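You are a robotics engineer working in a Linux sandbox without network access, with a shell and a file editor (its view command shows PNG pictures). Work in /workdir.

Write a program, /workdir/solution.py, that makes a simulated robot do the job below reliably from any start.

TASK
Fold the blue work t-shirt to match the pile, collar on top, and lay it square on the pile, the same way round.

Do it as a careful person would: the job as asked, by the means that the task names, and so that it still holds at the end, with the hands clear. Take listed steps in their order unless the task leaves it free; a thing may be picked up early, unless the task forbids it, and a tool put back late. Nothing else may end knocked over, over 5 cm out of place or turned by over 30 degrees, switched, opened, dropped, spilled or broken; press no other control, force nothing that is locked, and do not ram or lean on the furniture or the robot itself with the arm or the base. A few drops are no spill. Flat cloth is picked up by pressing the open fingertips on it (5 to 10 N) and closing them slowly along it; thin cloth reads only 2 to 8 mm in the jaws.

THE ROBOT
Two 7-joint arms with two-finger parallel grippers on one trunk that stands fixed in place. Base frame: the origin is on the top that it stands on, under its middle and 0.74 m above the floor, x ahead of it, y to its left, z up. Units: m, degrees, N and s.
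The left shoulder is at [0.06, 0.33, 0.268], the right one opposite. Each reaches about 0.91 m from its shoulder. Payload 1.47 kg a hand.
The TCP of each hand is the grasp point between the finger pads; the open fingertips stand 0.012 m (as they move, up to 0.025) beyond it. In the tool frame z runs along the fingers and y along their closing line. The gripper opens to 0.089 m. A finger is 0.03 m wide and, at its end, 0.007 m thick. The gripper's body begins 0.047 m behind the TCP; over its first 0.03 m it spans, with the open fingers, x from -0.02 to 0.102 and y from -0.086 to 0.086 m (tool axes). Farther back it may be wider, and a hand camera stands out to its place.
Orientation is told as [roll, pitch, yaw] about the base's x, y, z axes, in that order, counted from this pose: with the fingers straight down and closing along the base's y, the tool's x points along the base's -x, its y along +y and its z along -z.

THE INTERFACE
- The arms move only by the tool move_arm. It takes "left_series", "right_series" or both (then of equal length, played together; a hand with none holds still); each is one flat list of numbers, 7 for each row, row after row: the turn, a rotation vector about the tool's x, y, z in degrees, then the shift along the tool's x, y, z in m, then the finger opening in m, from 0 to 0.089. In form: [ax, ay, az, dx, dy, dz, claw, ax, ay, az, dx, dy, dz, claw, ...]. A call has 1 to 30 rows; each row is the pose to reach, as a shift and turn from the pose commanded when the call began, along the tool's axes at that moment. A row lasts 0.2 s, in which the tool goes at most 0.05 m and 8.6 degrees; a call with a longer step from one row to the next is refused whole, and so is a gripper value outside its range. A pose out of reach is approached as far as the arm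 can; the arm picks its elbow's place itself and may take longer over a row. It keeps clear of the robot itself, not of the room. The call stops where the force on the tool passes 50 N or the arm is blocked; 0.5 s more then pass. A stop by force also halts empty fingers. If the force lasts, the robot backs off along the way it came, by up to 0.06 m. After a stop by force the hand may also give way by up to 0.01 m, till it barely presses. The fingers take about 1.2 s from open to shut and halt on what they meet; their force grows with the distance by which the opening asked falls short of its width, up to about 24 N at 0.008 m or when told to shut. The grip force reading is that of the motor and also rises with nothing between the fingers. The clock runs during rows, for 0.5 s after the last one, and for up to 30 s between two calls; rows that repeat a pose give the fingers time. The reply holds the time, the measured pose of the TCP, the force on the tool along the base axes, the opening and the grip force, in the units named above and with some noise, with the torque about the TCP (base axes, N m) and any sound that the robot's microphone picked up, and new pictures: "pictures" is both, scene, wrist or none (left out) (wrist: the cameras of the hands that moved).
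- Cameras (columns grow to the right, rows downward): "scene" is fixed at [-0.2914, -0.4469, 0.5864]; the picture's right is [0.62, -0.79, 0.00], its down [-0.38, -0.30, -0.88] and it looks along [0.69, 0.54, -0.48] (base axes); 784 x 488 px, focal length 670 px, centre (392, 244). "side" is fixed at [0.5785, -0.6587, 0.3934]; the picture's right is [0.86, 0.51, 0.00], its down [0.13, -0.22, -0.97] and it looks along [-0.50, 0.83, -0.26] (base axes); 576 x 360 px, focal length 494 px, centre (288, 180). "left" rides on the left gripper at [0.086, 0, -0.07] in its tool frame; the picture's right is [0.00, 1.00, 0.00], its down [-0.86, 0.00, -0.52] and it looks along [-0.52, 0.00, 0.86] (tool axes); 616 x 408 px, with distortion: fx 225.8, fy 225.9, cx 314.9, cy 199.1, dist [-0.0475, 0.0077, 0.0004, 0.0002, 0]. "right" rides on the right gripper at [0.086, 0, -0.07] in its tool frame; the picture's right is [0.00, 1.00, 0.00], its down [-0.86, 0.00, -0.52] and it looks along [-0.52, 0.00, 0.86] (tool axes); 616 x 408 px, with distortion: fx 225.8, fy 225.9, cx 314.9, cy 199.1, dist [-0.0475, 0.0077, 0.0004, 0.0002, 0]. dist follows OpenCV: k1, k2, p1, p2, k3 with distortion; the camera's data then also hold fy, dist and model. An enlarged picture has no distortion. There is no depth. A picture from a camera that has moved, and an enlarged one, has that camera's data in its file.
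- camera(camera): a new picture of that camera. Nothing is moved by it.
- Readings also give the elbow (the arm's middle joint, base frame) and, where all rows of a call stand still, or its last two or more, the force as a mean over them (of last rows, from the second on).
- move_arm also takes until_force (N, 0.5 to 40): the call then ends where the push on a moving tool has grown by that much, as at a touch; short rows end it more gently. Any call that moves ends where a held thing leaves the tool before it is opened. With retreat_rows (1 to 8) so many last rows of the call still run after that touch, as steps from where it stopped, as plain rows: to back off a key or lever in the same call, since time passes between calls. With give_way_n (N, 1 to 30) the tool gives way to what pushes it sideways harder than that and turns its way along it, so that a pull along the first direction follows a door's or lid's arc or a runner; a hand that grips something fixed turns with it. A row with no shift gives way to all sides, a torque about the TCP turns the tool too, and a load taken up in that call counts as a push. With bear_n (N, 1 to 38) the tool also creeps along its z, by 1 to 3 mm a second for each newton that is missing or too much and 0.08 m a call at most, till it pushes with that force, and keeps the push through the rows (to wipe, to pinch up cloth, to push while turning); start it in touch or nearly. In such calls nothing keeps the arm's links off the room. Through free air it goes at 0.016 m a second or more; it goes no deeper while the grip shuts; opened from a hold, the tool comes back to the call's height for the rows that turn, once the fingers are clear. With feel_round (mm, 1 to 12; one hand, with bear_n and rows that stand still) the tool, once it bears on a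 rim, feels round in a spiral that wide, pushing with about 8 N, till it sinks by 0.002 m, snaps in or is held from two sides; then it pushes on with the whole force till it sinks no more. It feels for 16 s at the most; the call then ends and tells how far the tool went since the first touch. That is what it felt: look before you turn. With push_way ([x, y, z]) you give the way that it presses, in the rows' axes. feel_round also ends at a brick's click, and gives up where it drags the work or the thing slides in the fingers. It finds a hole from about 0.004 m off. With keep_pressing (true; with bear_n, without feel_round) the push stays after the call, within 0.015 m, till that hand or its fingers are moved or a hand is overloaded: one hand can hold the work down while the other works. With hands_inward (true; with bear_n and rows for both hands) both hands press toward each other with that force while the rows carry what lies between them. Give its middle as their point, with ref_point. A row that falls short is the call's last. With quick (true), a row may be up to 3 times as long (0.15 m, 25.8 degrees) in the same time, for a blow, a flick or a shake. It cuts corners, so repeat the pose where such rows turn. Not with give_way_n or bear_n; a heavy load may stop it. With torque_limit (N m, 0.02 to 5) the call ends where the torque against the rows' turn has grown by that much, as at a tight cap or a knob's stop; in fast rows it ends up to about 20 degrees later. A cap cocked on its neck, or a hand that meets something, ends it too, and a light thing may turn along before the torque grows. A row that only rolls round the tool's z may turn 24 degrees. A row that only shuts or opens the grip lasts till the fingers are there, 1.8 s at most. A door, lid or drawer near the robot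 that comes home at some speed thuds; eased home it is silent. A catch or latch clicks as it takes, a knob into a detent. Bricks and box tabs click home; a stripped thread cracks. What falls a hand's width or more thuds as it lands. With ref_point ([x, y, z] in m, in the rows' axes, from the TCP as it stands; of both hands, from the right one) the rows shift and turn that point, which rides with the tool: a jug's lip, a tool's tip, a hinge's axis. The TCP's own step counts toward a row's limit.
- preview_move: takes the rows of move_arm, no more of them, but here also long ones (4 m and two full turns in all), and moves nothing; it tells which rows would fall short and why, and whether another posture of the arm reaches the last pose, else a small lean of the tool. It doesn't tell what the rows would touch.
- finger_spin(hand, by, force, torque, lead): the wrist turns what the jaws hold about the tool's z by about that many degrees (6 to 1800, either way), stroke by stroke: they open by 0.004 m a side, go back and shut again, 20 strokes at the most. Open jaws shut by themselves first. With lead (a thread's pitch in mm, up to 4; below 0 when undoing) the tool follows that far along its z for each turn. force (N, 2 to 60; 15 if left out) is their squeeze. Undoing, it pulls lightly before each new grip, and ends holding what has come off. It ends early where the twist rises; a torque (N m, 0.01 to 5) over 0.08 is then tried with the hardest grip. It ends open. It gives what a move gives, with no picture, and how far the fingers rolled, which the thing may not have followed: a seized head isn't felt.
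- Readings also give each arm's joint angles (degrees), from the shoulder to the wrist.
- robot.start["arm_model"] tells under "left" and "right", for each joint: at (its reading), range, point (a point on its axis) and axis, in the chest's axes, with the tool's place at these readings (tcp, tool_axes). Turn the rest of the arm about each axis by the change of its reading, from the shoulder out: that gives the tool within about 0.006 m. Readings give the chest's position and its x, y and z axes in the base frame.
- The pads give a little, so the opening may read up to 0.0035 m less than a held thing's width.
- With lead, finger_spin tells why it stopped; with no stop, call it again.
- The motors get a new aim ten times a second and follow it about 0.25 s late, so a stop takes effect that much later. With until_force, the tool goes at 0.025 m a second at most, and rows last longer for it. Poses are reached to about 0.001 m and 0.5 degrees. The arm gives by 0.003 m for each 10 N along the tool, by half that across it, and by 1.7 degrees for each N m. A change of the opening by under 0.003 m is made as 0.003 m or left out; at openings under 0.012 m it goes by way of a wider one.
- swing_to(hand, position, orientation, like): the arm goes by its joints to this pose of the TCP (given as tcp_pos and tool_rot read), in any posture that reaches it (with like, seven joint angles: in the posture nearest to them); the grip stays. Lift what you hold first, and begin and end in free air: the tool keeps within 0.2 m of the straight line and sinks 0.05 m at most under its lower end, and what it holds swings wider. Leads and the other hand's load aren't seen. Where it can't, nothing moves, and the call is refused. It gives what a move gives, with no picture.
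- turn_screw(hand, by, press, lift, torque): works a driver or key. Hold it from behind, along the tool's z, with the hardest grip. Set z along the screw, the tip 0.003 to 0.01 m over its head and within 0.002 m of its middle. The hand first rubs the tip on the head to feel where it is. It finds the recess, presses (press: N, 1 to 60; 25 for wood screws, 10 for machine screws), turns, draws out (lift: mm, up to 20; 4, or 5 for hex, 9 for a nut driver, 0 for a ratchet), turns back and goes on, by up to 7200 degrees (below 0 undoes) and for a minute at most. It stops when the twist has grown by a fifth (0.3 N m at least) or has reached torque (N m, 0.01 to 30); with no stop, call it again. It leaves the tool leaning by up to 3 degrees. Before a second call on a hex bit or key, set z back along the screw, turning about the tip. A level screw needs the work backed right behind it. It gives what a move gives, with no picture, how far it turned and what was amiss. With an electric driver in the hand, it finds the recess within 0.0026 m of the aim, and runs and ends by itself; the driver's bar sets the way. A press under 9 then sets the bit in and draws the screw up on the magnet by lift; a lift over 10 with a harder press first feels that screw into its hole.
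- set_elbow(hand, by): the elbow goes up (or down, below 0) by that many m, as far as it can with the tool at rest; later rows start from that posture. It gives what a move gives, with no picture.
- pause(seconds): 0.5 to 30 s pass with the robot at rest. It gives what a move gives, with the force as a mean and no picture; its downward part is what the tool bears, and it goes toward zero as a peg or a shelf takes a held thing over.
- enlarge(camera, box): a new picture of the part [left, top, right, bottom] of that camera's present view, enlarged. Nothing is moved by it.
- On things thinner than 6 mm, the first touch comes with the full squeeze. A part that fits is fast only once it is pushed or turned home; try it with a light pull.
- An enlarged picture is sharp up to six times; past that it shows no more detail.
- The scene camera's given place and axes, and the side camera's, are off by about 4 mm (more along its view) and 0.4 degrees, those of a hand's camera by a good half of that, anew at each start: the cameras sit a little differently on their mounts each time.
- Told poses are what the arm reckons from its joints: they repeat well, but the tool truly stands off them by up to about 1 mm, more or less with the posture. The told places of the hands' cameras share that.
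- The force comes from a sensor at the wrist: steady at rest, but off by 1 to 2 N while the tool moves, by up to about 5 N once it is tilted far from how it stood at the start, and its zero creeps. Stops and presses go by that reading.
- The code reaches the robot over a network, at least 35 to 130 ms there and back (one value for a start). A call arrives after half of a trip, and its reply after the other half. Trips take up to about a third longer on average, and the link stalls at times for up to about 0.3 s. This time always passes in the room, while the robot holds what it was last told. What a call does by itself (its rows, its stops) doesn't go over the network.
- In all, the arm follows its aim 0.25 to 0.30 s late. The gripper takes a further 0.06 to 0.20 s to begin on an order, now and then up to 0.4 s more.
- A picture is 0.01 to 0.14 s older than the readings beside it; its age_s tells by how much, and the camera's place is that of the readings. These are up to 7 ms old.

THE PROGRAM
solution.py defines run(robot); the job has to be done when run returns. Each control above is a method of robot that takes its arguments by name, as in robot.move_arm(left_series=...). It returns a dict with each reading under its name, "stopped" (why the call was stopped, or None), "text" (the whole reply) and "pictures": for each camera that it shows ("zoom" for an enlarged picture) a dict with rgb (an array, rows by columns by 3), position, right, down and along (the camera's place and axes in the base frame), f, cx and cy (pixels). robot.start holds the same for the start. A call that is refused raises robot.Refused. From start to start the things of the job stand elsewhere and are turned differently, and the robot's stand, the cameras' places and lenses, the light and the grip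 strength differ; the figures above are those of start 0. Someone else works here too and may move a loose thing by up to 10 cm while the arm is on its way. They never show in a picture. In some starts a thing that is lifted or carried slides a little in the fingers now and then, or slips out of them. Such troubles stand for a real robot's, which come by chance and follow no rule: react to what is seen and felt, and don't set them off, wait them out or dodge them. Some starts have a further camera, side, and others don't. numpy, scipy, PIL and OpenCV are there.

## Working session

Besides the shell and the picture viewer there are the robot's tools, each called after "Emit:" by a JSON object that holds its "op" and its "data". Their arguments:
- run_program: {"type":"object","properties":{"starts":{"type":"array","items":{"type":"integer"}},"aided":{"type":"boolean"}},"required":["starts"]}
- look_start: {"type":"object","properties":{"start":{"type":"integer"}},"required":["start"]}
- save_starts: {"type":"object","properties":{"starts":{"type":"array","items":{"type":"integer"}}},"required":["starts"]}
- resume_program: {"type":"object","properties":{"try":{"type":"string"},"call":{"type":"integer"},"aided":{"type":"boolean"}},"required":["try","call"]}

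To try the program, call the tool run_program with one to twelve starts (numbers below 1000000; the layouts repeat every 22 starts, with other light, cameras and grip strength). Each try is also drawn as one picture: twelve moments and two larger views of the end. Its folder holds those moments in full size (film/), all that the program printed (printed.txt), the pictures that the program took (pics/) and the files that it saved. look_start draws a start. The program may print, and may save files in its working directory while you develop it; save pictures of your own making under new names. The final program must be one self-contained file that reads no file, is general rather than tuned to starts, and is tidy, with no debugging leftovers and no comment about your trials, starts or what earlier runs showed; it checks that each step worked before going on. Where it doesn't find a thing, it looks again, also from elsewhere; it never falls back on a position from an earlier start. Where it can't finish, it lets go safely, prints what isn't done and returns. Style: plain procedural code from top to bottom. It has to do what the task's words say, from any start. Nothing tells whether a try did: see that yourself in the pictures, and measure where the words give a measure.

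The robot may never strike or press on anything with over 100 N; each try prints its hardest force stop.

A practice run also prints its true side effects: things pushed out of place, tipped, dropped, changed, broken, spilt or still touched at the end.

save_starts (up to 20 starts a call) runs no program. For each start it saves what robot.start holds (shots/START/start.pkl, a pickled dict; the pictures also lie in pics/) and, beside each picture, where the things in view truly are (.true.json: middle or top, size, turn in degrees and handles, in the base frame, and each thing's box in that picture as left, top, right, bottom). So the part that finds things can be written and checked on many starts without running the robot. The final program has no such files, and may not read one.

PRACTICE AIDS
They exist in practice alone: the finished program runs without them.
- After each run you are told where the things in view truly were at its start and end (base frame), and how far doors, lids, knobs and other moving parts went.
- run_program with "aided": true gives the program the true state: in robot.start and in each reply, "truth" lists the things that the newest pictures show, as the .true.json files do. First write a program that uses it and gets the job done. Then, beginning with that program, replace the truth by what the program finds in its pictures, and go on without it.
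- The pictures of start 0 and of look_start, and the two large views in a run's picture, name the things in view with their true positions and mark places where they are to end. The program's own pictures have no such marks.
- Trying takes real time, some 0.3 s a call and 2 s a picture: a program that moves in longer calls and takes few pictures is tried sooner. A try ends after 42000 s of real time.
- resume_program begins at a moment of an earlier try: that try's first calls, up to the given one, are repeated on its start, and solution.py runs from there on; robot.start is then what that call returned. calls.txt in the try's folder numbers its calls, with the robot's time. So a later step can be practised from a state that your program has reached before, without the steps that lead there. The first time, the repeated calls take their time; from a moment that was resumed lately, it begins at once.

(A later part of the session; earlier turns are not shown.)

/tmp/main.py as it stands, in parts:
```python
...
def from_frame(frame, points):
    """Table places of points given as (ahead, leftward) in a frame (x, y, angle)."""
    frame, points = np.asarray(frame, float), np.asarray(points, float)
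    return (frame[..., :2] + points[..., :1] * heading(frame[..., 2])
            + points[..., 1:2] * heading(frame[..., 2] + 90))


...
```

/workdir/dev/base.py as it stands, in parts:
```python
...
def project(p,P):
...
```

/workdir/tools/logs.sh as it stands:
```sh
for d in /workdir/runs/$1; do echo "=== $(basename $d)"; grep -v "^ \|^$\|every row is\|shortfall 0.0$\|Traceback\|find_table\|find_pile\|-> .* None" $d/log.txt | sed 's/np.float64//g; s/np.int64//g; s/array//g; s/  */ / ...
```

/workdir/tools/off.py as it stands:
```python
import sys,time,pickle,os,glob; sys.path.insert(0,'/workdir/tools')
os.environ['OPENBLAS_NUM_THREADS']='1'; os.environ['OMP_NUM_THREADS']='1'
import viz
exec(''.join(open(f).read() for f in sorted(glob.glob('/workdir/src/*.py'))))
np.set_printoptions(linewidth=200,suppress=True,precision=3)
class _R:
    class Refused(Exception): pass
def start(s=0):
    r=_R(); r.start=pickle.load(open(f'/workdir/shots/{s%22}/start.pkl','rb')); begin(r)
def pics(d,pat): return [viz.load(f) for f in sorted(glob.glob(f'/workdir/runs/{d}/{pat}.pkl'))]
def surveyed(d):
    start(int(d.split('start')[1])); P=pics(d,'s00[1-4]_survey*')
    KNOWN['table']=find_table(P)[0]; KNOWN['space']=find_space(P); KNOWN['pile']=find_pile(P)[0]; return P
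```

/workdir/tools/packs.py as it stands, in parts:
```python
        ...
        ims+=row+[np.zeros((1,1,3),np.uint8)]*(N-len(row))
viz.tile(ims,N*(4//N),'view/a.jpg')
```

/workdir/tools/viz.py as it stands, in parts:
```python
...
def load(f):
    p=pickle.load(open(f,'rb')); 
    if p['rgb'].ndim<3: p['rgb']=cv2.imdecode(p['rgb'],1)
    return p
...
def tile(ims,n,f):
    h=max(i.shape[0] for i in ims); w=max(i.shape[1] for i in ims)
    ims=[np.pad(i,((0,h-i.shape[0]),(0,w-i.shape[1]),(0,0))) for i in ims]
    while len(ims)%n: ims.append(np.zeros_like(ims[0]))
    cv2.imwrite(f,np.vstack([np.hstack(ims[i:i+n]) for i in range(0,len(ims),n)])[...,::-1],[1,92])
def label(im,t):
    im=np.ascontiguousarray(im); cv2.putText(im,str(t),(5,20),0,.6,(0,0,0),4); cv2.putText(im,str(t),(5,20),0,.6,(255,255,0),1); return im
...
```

```bash
cd /workdir; bash tools/logs.sh '030*' xxxx | grep -E 'taut|start|!!.*short|PRINT|pinched|STOP|creases|find_sh|END'; python3 tools/packs.py '030*' 440 1 1; python3 tools/tops.py '030*' .003 'flat|sides|pile' 6
```

```text
=== 030_start112
[25 70] pinched [.185 .266 .007] [ .293 -.29 .005] [3.9 5.7]
[28 79] taut .547 -> .646 lean [18. 20.] w [3.9 5.1] dF [.7 .5]
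[49 129] pinched [.313 .276 .004] [ .27 -.11 .005] [2.7 3.6]
[52 139] taut .388 -> .426 lean [59. 46.] w [3.3 2.7] dF [2.2 1.9]
[63 156] find_shoulder (([ .59 , .105, -5.545]), (.0023628390429845307))
[63 156] creases .00796279580384343
[63 156] find_shoulder (([ .595, .103, -7.545]), (.0017070879644560226))
[63 156] creases .003374370111896643
[71 201] pinched [.22 .009 .004] [ .533 -.008 .003] [6. 3.6]
[74 211] taut .531 -> .590 lean [13. 4.] w [5.7 3.6] dF [1.6 2. ]
[100 295] pinched [.469 .096 .007] [.368 .101 .016] [7.5 7.5]
[103 307] taut .113 -> .132 lean [ 4. 83.] w [7.2 6.9] dF [.5 .6]
[125 343] END wall 2127
=== 030_start26
[23 61] pinched [.11 .561 .004] [.401 .047 .003] [4.3 4.1]
[26 71] taut .547 -> .647 lean [32. 28.] w [4.3 4.1] dF [.8 .3]
[45 124] pinched [.489 .433 .003] [.447 .032 .002] [4.1 4.1]
[48 134] taut .390 -> .419 lean [41. 43.] w [4.1 4.1] dF [2.8 2.7]
[59 156] find_shoulder (([ .129, .269, 169.521]), (.0020344677747480616))
[59 156] creases .008763458059178128
[59 156] find_shoulder (([ .128, .267, 169.521]), (.0018302859403900036))
[59 156] creases .004990481165067762
[67 203] pinched [.462 .363 .003] [.193 .379 .003] [4.3 4.1]
[70 215] taut .531 -> .590 lean [5. 8.] w [4.3 4.1] dF [.8 1.2]
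[94 286] pinched [.302 .288 .005] [.407 .254 .009] [8. 7.6]
[97 297] taut .112 -> .124 lean [27. 5.] w [6.4 6.4] dF [2.1 2.6]
[118 323] END wall 2082
=== 030_start53
[25 67] pinched [.042 .178 .006] [ .423 -.258 .003] [5.5 3.6]
[28 76] taut .553 -> .653 lean [18. 39.] w [5.5 3.6] dF [.4 .5]
[47 127] pinched [.233 .219 .006] [ .536 -.032 .003] [3.2 4.4]
[50 137] taut .387 -> .425 lean [37. 28.] w [3.2 4.4] dF [2.4 3.2]
[61 160] PRINT Setback in fold_sides: forced
[71 203] pinched [.093 .109 .004] [ .373 -.239 .003] [4. 4.7]
[74 210] taut .449 -> .476 lean [31. 47.] w [3.6 3.6] dF [2.6 2.9]
[93 261] pinched [.276 .244 .004] [.579 .029 .003] [3.6 4.4]
[96 270] taut .367 -> .392 lean [38. 28.] w [3.6 4.4] dF [2.1 2.7]
[107 291] find_shoulder (([ .158, -.135, 215.525]), (.0016207805932789375))
[107 291] creases .006670969172454316
[107 291] find_shoulder (([ .172, -.146, 217.525]), (.005194449825820897))
[107 291] creases .0096684811010231
[115 339] pinched [ .478 -.025 .002] [ .264 -.206 .005] [4.7 4.7]
[118 348] taut .530 -> .588 lean [10. 16.] w [4.4 4.7] dF [2.4 2.4]
[144 422] pinched [ .207 -.17 .012] [ .311 -.155 .006] [7.6 6.8]
[147 431] taut .112 -> .129 lean [59. 13.] w [6.8 6.1] dF [2.1 2.6]
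[169 459] END wall 2474
=== 030_start67
[25 67] pinched [-.027 .166 .008] [ .455 -.139 .003] [4.3 3.5]
[28 76] taut .551 -> .651 lean [21. 37.] w [4.1 3.5] dF [.6 1. ]
[49 132] pinched [.267 .201 .003] [ .539 -.09 .003] [2.9 4.9]
[52 141] taut .391 -> .422 lean [38. 32.] w [2.9 4.3] dF [2.6 2.3]
[63 163] find_shoulder (([ .17 , -.16 , 204.102]), (.0028647803908388946))
[63 163] creases .004984559843006932
[63 163] find_shoulder (([ .155, -.179, 222.102]), (.0021778242862214186))
[63 163] creases .02279844559364439
[71 210] pinched [ .262 -.254 .003] [ .492 -.091 .003] [4.3 4.1]
[74 219] taut .528 -> .569 lean [16. 13.] w [4.1 3.5] dF [2.2 2.6]
[100 299] pinched [ .36 -.017 .015] [ .276 -.072 .006] [6.7 7.2]
[103 310] taut .108 -> .127 lean [75. 5.] w [6.1 5.2] dF [.9 .7]
[124 343] END wall 2084
=== 030_start69
[23 62] pinched [.264 .613 .004] [.294 .051 .003] [4.4 4.7]
[26 70] taut .551 -> .651 lean [31. 30.] w [4.4 4.7] dF [1.6 1. ]
[47 125] pinched [.477 .47 .003] [.454 .073 .002] [2.9 4.7]
[50 135] taut .390 -> .416 lean [41. 43.] w [2.9 4.4] dF [2.4 2.1]
[61 156] find_shoulder (([ .137, .275, 166.703]), (.0012890349575381387))
[61 156] creases .004715846895074616
[61 156] find_shoulder (([ .139, .264, 172.703]), (.0028639820705175447))
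[61 156] creases .00918068932425611
[69 207] pinched [.424 .102 .003] [.154 .15 .003] [4.7 4. ]
[72 217] taut .529 -> .588 lean [19. 15.] w [4.4 4. ] dF [1. 1.4]
[96 290] pinched [.302 .283 .006] [.406 .249 .009] [7.6 6.8]
[99 302] taut .109 -> .129 lean [28. 8.] w [6.1 6.5] dF [.8 1.7]
[120 327] END wall 2052
=== 030_start72
[25 69] pinched [.182 .283 .01 ] [ .216 -.29 .007] [4.4 4.4]
[28 77] taut .549 -> .650 lean [28. 30.] w [4.4 4.1] dF [.6 .7]
[47 124] pinched [.411 .311 .004] [ .433 -.073 .003] [3.1 3.7]
[50 132] taut .386 -> .414 lean [32. 41.] w [3.1 3.1] dF [2.7 2.4]
[61 153] find_shoulder (([ .115, .025, 178.263]), (.0011831382915141958))
[61 153] creases .004361714856757744
[61 153] find_shoulder (([ .11 , .021, 180.263]), (.0018671247633649773))
[61 153] creases .016857234267081717
[69 200] pinched [ .157 -.1 .003] [ .416 -.124 .003] [4.8 4.8]
[72 209] taut .529 -> .587 lean [10. 3.] w [4.8 4.4] dF [2.6 2.7]
[98 288] pinched [ .425 -.125 .013] [ .297 -.122 .005] [7.1 6.8]
[101 299] taut .138 -> .157 lean [49. 11.] w [6.1 6.5] dF [1.3 .8]
[123 334] PRINT Not done: the shirt does not lie square on the pile; it hangs over by .027 m, and its print is .003 m and 4 degrees off.
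[123 334] END wall 2013
```

View /workdir/view/a.jpg

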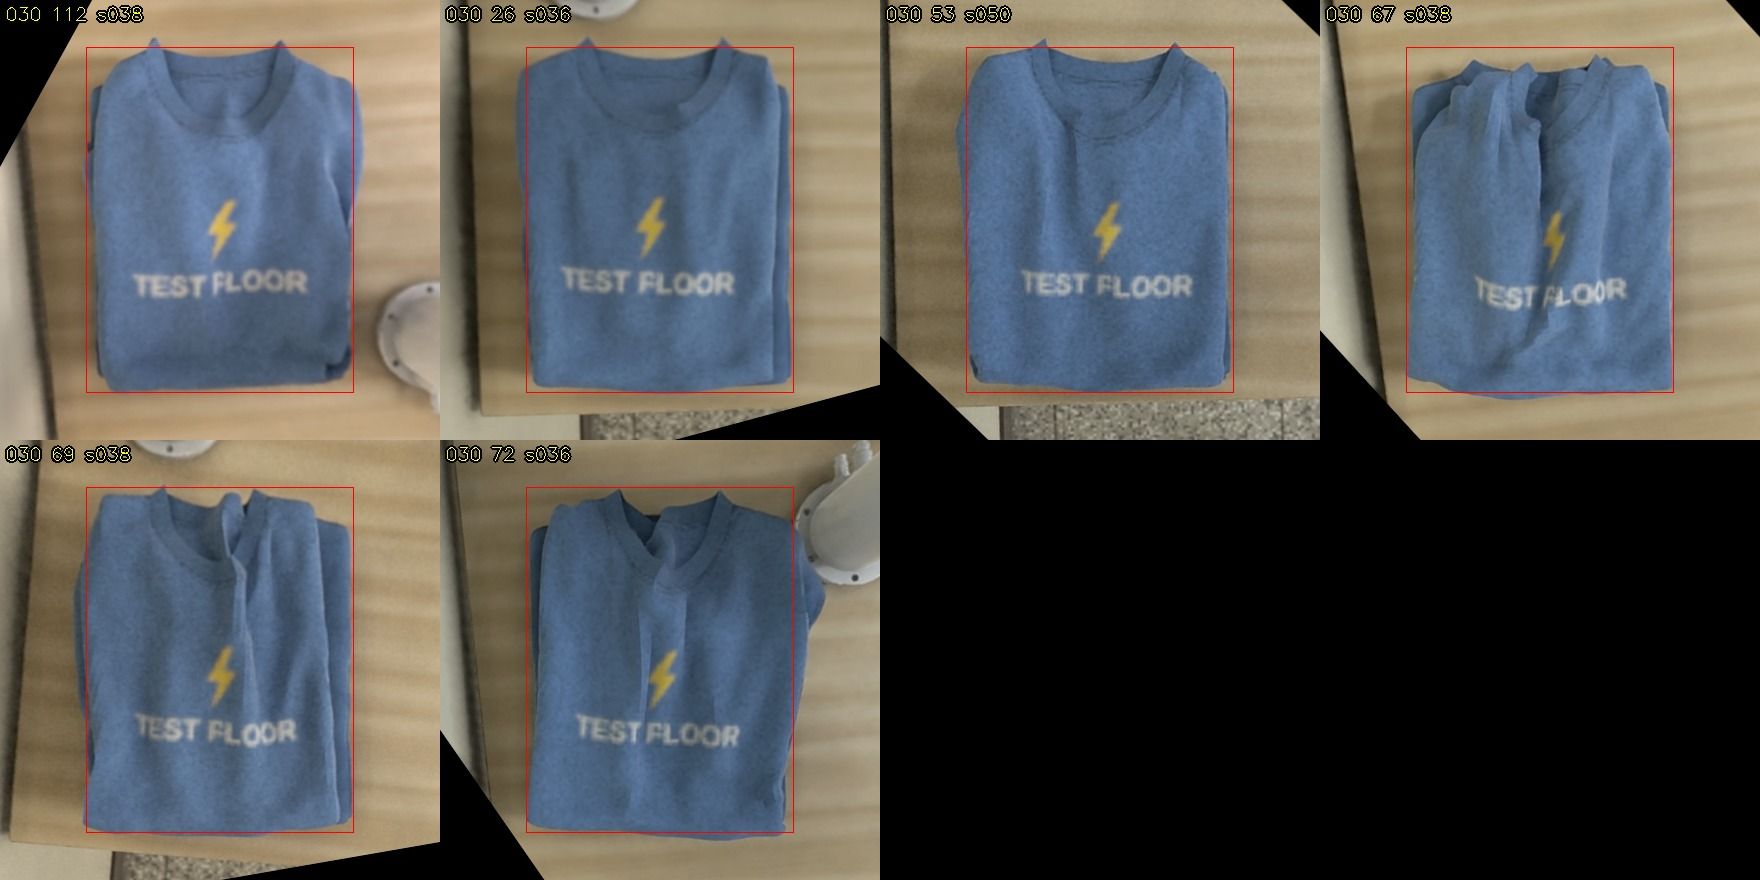

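View /workdir/view/b.jpg

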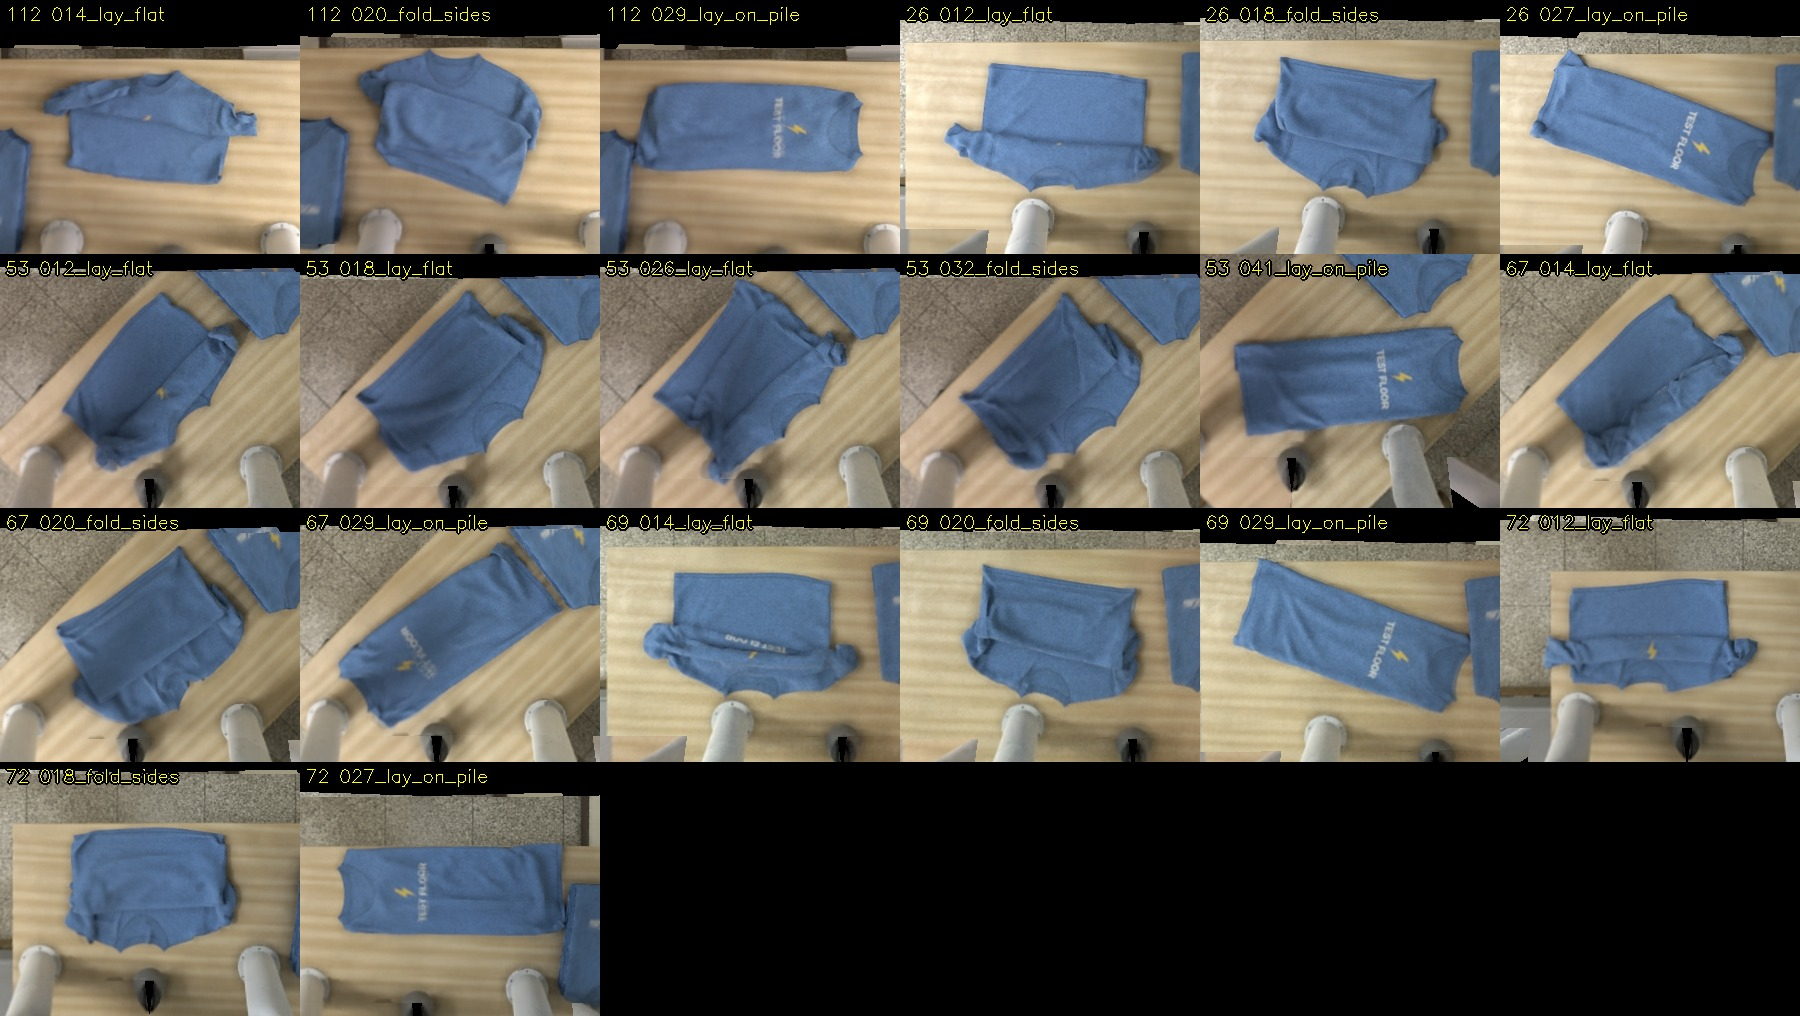

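```bash
cd /workdir && cat tools/hangs.py; cat tools/off.py; cat tools/viz.py; ls runs/030_start69 | tr '\n' ' '; ls tools dev; python3 tools/strips.py '029*,030*'
```

```text
# crops of the fixed cameras' snaps round the hanging shirt: hangs.py RUNS PATTERN [size] [cols]
exec(open('/workdir/tools/off.py').read())
ims=[]; S=int(sys.argv[3]) if len(sys.argv)>3 else 300; R=float(sys.argv[5]) if len(sys.argv)>5 else .27
for d in sorted(sum([glob.glob('runs/'+p) for p in sys.argv[1].split(',')],[])):
    for f in sorted(glob.glob(d+'/s*.pkl')):
        if not re.search(sys.argv[2],f): continue
        p=viz.load(f); t=[t for t in p['truth'] or [] if t['name'].startswith('blue')]
        if not t: continue
        c=np.array(t[0].get('centre') or t[0].get('center') or t[0]['pos']); u,v=viz.project(p,c); h=p['f']*R/((c-p['position'])@p['along'])
        M=np.array([[S/2/h,0,S/2-u*S/2/h],[0,S/2/h,S/2-v*S/2/h]]); im=np.uint8(255*(cv2.warpAffine(p['rgb'],M,(S,S),flags=cv2.INTER_CUBIC)/255)**.7).copy()
        for k,Q in enumerate(t[0]['own_corners']+[t[0]['neck']]):
            q=np.int32(M@[*viz.project(p,np.array(Q)),1]); cv2.circle(im,q,2,(255,0,0),-1); cv2.putText(im,'0123N'[k],q+[3,0],0,.4,(255,0,0),1)
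        ims.append(viz.label(im,d[5:].replace('_start',' ')+' '+' '.join(f[:-4].split('_')[-2:])))
viz.tile(ims,int(sys.argv[4]) if len(sys.argv)>4 else 6,'view/c.jpg')
import sys,time,pickle,os,glob; sys.path.insert(0,'/workdir/tools')
os.environ['OPENBLAS_NUM_THREADS']='1'; os.environ['OMP_NUM_THREADS']='1'
import viz
exec(''.join(open(f).read() for f in sorted(glob.glob('/workdir/src/*.py'))))
np.set_printoptions(linewidth=200,suppress=True,precision=3)
class _R:
    class Refused(Exception): pass
def start(s=0):
    r=_R(); r.start=pickle.load(open(f'/workdir/shots/{s%22}/start.pkl','rb')); begin(r)
def pics(d,pat): return [viz.load(f) for f in sorted(glob.glob(f'/workdir/runs/{d}/{pat}.pkl'))]
def surveyed(d):
    start(int(d.split('start')[1])); P=pics(d,'s00[1-4]_survey*')
    KNOWN['table']=find_table(P)[0]; KNOWN['space']=find_space(P); KNOWN['pile']=find_pile(P)[0]; return P
import pickle, numpy as np, cv2, glob
def load(f):
    p=pickle.load(open(f,'rb')); 
    if p['rgb'].ndim<3: p['rgb']=cv2.imdecode(p['rgb'],1)
    return p
def project(p,P):
    d=np.asarray(P)-p['position']; z=d@p['along']; x=(d@p['right'])/np.maximum(z,1e-6); y=(d@p['down'])/np.maximum(z,1e-6)
    bad=(z<=0.01)|(x*x+y*y>4)
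    if 'dist' in p:
        k1,k2,p1,p2,k3=p['dist']; r=np.minimum(x*x+y*y,9); g=1+k1*r+k2*r*r+k3*r**3
        x,y=x*g+2*p1*x*y+p2*(r+2*x*x), y*g+p1*(r+2*y*y)+2*p2*x*y
    u=p['cx']+p['f']*x; v=p['cy']+p.get('fy',p['f'])*y
    return np.where(bad,-1e4,u),np.where(bad,-1e4,v)
def ortho(p,x0=-0.45,x1=1.0,y0=-0.9,y1=0.9,res=0.004,z=0.0,grid=0.1):
    X,Y=np.meshgrid(np.arange(x1,x0,-res),np.arange(y1,y0,-res),indexing='ij')
    u,v=project(p,np.stack([X,Y,np.full_like(X,z)],-1))
    im=cv2.remap(p['rgb'],(u-.5).astype('f4'),(v-.5).astype('f4'),cv2.INTER_CUBIC)
    if grid:
        for x in np.arange(np.ceil(x0/grid)*grid,x1,grid):
            for y in np.arange(np.ceil(y0/grid)*grid,y1,grid):
                cv2.circle(im,(int(round((y1-y)/res)),int(round((x1-x)/res))),2 if abs(x)<1e-6 or abs(y)<1e-6 else 1,(255,0,0),-1)
    return im
def tile(ims,n,f):
    h=max(i.shape[0] for i in ims); w=max(i.shape[1] for i in ims)
    ims=[np.pad(i,((0,h-i.shape[0]),(0,w-i.shape[1]),(0,0))) for i in ims]
    while len(ims)%n: ims.append(np.zeros_like(ims[0]))
    cv2.imwrite(f,np.vstack([np.hstack(ims[i:i+n]) for i in range(0,len(ims),n)])[...,::-1],[1,92])
def label(im,t):
    im=np.ascontiguousarray(im); cv2.putText(im,str(t),(5,20),0,.6,(0,0,0),4); cv2.putText(im,str(t),(5,20),0,.6,(255,255,0),1); return im
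def marks(p,im=None,s=1):
    im=p['rgb'].copy() if im is None else im
    for t in p.get('truth') or []:
        if t['name'].startswith('blue'):
            for k,P in enumerate(t['own_corners']+[t['neck']]):
                u,v=project(p,np.array(P)); c=(int(u*s),int(v*s))
                cv2.circle(im,c,3,(255,0,0),-1); cv2.putText(im,'0123N'[k],(c[0]+4,c[1]),0,.5,(255,0,0),1)
    return im
calls.txt film film.png known_0.pk known_107.pk known_12.pk known_34.pk known_56.pk known_80.pk log.txt pics printed.txt s001_survey_leftT.pkl s002_survey_rightT.pkl s003_survey_leftT.pkl s004_survey_rightT.pkl s005_survey_rightT.pkl s006_open_hem_leftT.pkl s007_open_hem_rightT.pkl s008_open_hem_left.pkl s009_open_hem_right.pkl s010_open_hem_z55_scene.pkl s011_open_hem_z55_side.pkl s012_open_hem_z21_scene.pkl s013_open_hem_z21_side.pkl s014_lay_flat_leftT.pkl s015_lay_flat_rightT.pkl s016_lay_flat_left.pkl s017_lay_flat_right.pkl s018_lay_flat_z69_scene.pkl s019_lay_flat_z69_side.pkl s020_fold_sides_leftT.pkl s021_fold_sides_rightT.pkl s022_fold_sides_left.pkl s023_fold_sides_right.pkl s024_fold_sides_z50_scene.pkl s025_fold_sides_z50_side.pkl s026_fold_sides_z24_scene.pkl s027_fold_sides_z24_side.pkl s028_lay_on_pile_rightT.pkl s029_lay_on_pile_leftT.pkl s030_lay_on_pile_rightT.pkl s031_lay_on_pile_left.pkl s032_lay_on_pile_right.pkl s033_lay_on_pile_z41_scene.pkl s034_lay_on_pile_z41_side.pkl s035_lay_on_pile_z27_scene.pkl s036_lay_on_pile_z27_side.pkl s037_check_pile_rightT.pkl s038_check_pile_packleft_zoom.pkl s039_check_pile_packright_zoom.pkl s040_check_pile_packscene_zoom.pkl s041_check_pile_packside_zoom.pkl solution.py dev:
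base.py
e1.py
e2.py
e3.py
e3_sfold.py
e4.py
e5.py
find_space.py
flats.pk
log.py
truth.pkl
x_cal.py
x_dry.py
x_p4.py
x_redo.py
x_resume.py

tools:
build.sh
cache.py
cal.py
cal2.py
cuffs.py
draw.py
fake.py
firsts.py
flare.py
flats.py
hangs.py
lands.py
last.sh
lat.py
logs.sh
necks.py
off.py
orth.py
ov.py
p1.py
p2dir.py
p3from1.py
p4.py
p4plan.py
packs.py
plantest.py
replan.py
resume.py
sheet.py
strips.py
sub.py
t1.py
t2.py
t3.py
t4.py
t5.py
tops.py
trace.py
viz.py
stations [-0.39  -0.33  -0.22  -0.112  0.     0.1    0.16 ]
029_103 held [135 130 124 122 122 103 124] pinch  57 w 6.8 
       laid [147 141 127 133 126 111 121] pinch  48 w 8.4 
029_105 held [130 132 135 136 133 135 132] pinch  65 w 8.0 
       laid [123 123 130 129 129 128 125] pinch  63 w 7.6 
029_51 held [147 142 133 129 129 129 126] pinch  64 w 7.2 
       laid [127 121 121 123 129 129 128] pinch  66 w 7.5 
029_88 held [114 117 122 123 124 128 126] pinch  52 w 7.9 
       laid [145 144 145 138 137 132 129] pinch  75 w 6.8 
029_93 held [125 129 126 126 125 129 126] pinch  58 w 7.6 
       laid [128 134 132 127 124 121 119] pinch  66 w 6.7 
030_112 laid [ 76 120 130 130 128 125 117] pinch  61 w 7.5 
       held [129 133 129 123 125 130 126] pinch  39 w 7.5 
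030_26 laid [132 111 119 119 116 113 111] pinch  42 w 7.6 
       held [139 143 136 134 132 134 134] pinch  67 w 8.0 
030_53 held [137 134 135 136 137 133 142] pinch  65 w 6.8 
       laid [131 130 133 124 123 121 118] pinch  39 w 7.6 
030_67 held [126 130 135 138 143 151 144] pinch  63 w 7.2 
       laid [126 124 138 134 128 121 115] pinch  37 w 6.7 
030_69 held [130 127 123 127 125 129 130] pinch  48 w 6.8 
       laid [138 139 136 133 129 119 117] pinch  60 w 7.6 
030_72 held [120 128 129 127 123 124 122] pinch  56 w 6.8 
       laid [145 145 134 136 134 131 127] pinch  71 w 7.1 
```

View /workdir/view/b.jpg

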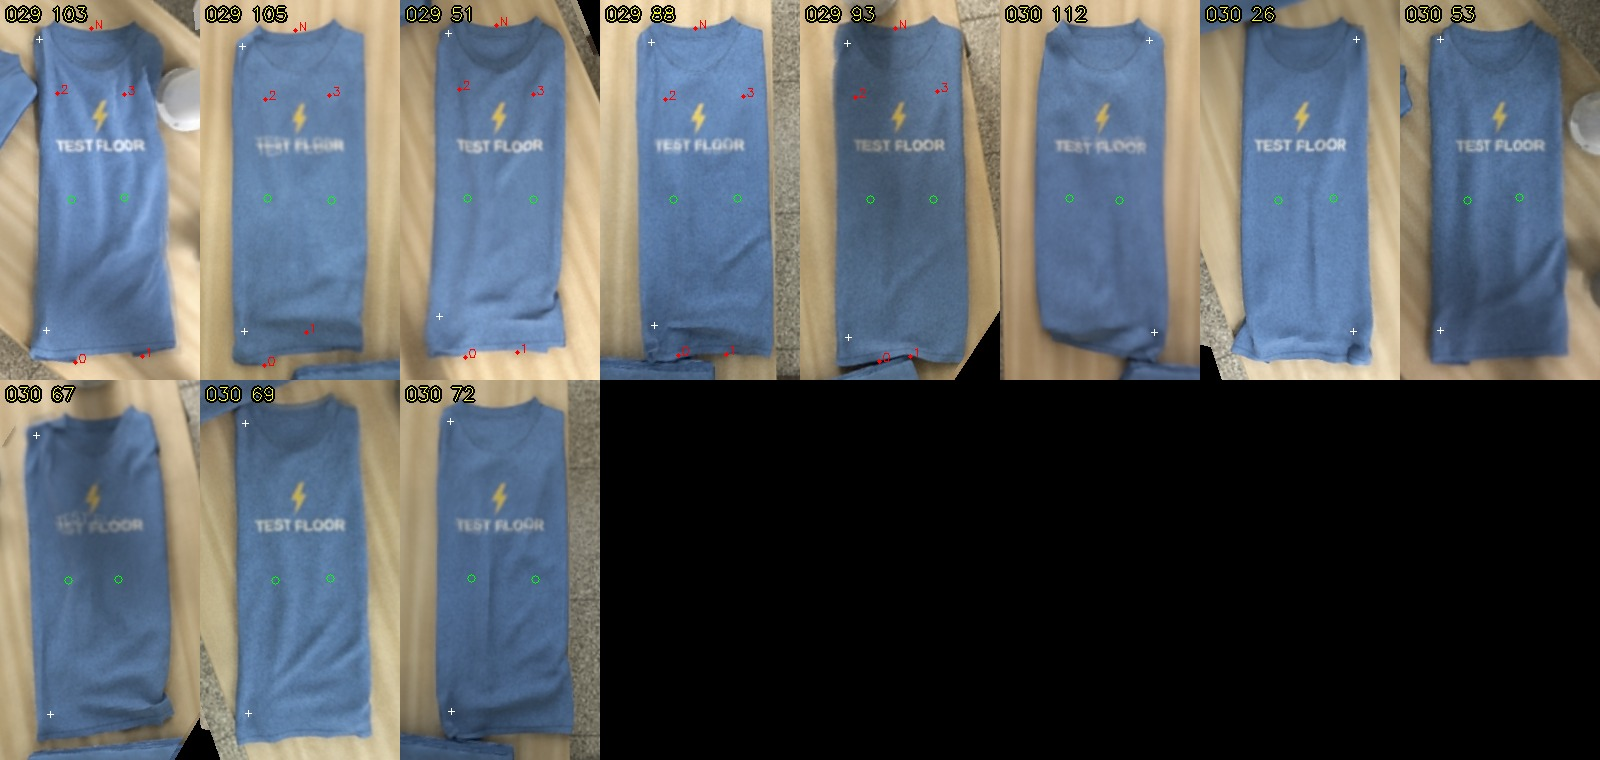

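```bash
cd /workdir && cat > tools/hangs.py <<'E'
# crops of the fixed cameras' snaps over the pile: hangs.py RUNS PATTERN [size] [cols] [radius]
exec(open('/workdir/tools/off.py').read())
ims=[]; S=int(sys.argv[3]) if len(sys.argv)>3 else 300; R=float(sys.argv[5]) if len(sys.argv)>5 else .27
for d in sorted(sum([glob.glob('runs/'+p) for p in sys.argv[1].split(',')],[])):
    for f in sorted(glob.glob(d+'/s*.pkl')):
        if not re.search(sys.argv[2],f): continue
        p=viz.load(f); t=[t for t in p['truth'] or [] if t['name'].startswith('blue')]
        c=np.array(t[0]['centre']) if t else np.array([*from_frame(p['known']['pile'],(.1,0)),.2])
        u,v=viz.project(p,c); h=p['f']*R/((c-p['position'])@p['along']); H,W=p['rgb'].shape[:2]
        if not(-h/2<u<W+h/2 and 0<v<H): continue
        M=np.array([[S/2/h,0,S/2-u*S/2/h],[0,S/2/h,S/2-v*S/2/h]]); im=np.uint8(255*(cv2.warpAffine(p['rgb'],M,(S,S),flags=cv2.INTER_CUBIC)/255)**.7).copy()
        for k,Q in enumerate(t[0]['own_corners']+[t[0]['neck']] if t else []):
            q=np.int32(M@[*viz.project(p,np.array(Q)),1]); cv2.circle(im,q,2,(255,0,0),-1); cv2.putText(im,'0123N'[k],q+[3,0],0,.4,(255,0,0),1)
        ims.append(viz.label(im,d[5:].replace('_start',' ')+' '+' '.join(f[:-4].split('_')[-2:])))
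viz.tile(ims,int(sys.argv[4]) if len(sys.argv)>4 else 6,'view/c.jpg')
E
python3 tools/hangs.py '029*,030*' 'lay_on_pile_z' 360 5
```

```text
(no output)
```

View /workdir/view/c.jpg

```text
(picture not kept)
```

```bash
cd /workdir && for d in runs/02[2-9]* runs/030*; do echo -n "$(basename $d | sed s/_start/\\//) "; awk '/== lay_on_pile/{f=1} f' $d/log.txt | grep -E 'taut' | head -1 | sed 's/^\[[0-9 ]*\]//; s/  */ /g; s/\b0\././g' | tr '\n' ' '; echo; done; sed -i 's/^viz.tile(ims,N\*(4\/\/N)/viz.tile(ims,N*(1800\/\/S\/\/N)/' tools/packs.py; python3 tools/packs.py '025*,026*,027*,028*,029*,030*' 290 1 1
```

```text
022/22  taut .167 -> .187 lean [51. 8.] w [6.4 6.4] dF [.5 .8] 
022/25  taut .167 -> .186 lean [16. 14.] w [6.8 4.9] dF [.5 .4] 
022/27  taut .169 -> .188 lean [89. 5.] w [5.9 6.7] dF [1.1 1.6] 
022/29  taut .168 -> .183 lean [19. 87.] w [6.8 7.5] dF [2.2 1.7] 
022/50  taut .165 -> .184 lean [48. 6.] w [5.6 8.3] dF [.4 .8] 
022/60  taut .165 -> .184 lean [42. 6.] w [6.9 6.9] dF [.5 .3] 
023/23  taut .145 -> .162 lean [66. 20.] w [3.6 6.4] dF [2.6 2.2] 
023/24  taut .149 -> .168 lean [10. 69.] w [7.1 5.7] dF [1.1 1.4] 
023/30  taut .138 -> .158 lean [27. 12.] w [6.4 6.8] dF [.9 1.4] 
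023/32 
023/37  taut .140 -> .159 lean [65. 13.] w [5.9 4. ] dF [.9 .6] 
023/39  taut .153 -> .171 lean [17. 88.] w [5.1 4. ] dF [1.9 2.6] 
024/23 
024/24  taut .157 -> .177 lean [18. 70.] w [6.7 6.3] dF [.8 .7] 
024/25  taut .152 -> .171 lean [20. 11.] w [6.8 7.2] dF [1.1 1.3] 
024/29  taut .161 -> .178 lean [13. 88.] w [6.8 7.2] dF [.7 2.1] 
024/32  taut .151 -> .171 lean [62. 17.] w [4.1 5.9] dF [1.6 1.1] 
024/37  taut .150 -> .169 lean [60. 15.] w [5.9 6.8] dF [1.6 1.3] 
025/33  taut .152 -> .171 lean [61. 22.] w [6.5 6.5] dF [2.4 1.7] 
025/35  taut .151 -> .169 lean [17. 13.] w [7.5 6.5] dF [2. 1.8] 
025/38  taut .151 -> .170 lean [77. 10.] w [6.7 6.7] dF [1.4 1.9] 
025/43  taut .152 -> .171 lean [64. 18.] w [7.7 6.7] dF [.8 1.1] 
025/44  taut .149 -> .168 lean [60. 8.] w [6.5 7.2] dF [1. .8] 
025/61  taut .159 -> .178 lean [ 7. 90.] w [7.3 5.2] dF [1.6 1.8] 
026/33  taut .102 -> .122 lean [77. 13.] w [6.5 6.8] dF [.6 .8] 
027/40  taut .109 -> .127 lean [82. 4.] w [5.9 6.5] dF [1.7 2.6] 
027/47  taut .100 -> .119 lean [28. 7.] w [6.8 6.4] dF [2.5 2.1] 
027/49  taut .135 -> .144 lean [88. 7.] w [6.5 6.8] dF [1.3 1.2] 
027/54  taut .098 -> .117 lean [84. 17.] w [6.8 6.8] dF [2.1 1.6] 
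027/59  taut .103 -> .120 lean [65. 8.] w [6.4 4.8] dF [2.3 2.5] 
027/68  taut .102 -> .118 lean [ 6. 81.] w [7.6 6.9] dF [2.3 2.2] 
028/57  taut .267 -> .280 lean [29. 35.] w [5.3 4. ] dF [2.4 1.7] 
028/66  taut .123 -> .143 lean [59. 8.] w [6.4 6.7] dF [1.3 1.2] 
028/71  taut .140 -> .159 lean [90. 18.] w [5.1 7.2] dF [1.8 1.6] 
028/81 
028/83  taut .141 -> .158 lean [ 7. 83.] w [7.7 3.8] dF [1.2 1.5] 
028/90  taut .103 -> .121 lean [ 4. 81.] w [7.9 6.3] dF [1.5 1.3] 
029/103  taut .111 -> .131 lean [63. 9.] w [8. 6.4] dF [.7 .7] 
029/105  taut .134 -> .153 lean [ 9. 87.] w [7.2 6.8] dF [2.5 2.4] 
029/51  taut .135 -> .155 lean [14. 85.] w [6.9 7.2] dF [.5 .7] 
029/82 
029/88  taut .134 -> .155 lean [52. 10.] w [6.5 6.8] dF [.6 .4] 
029/93  taut .133 -> .152 lean [86. 12.] w [5.9 6.7] dF [1.1 1.1] 
030/112  taut .113 -> .132 lean [ 4. 83.] w [7.2 6.9] dF [.5 .6] 
030/26  taut .112 -> .124 lean [27. 5.] w [6.4 6.4] dF [2.1 2.6] 
030/53  taut .112 -> .129 lean [59. 13.] w [6.8 6.1] dF [2.1 2.6] 
030/67  taut .108 -> .127 lean [75. 5.] w [6.1 5.2] dF [.9 .7] 
030/69  taut .109 -> .129 lean [28. 8.] w [6.1 6.5] dF [.8 1.7] 
030/72  taut .138 -> .157 lean [49. 11.] w [6.1 6.5] dF [1.3 .8] 
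```

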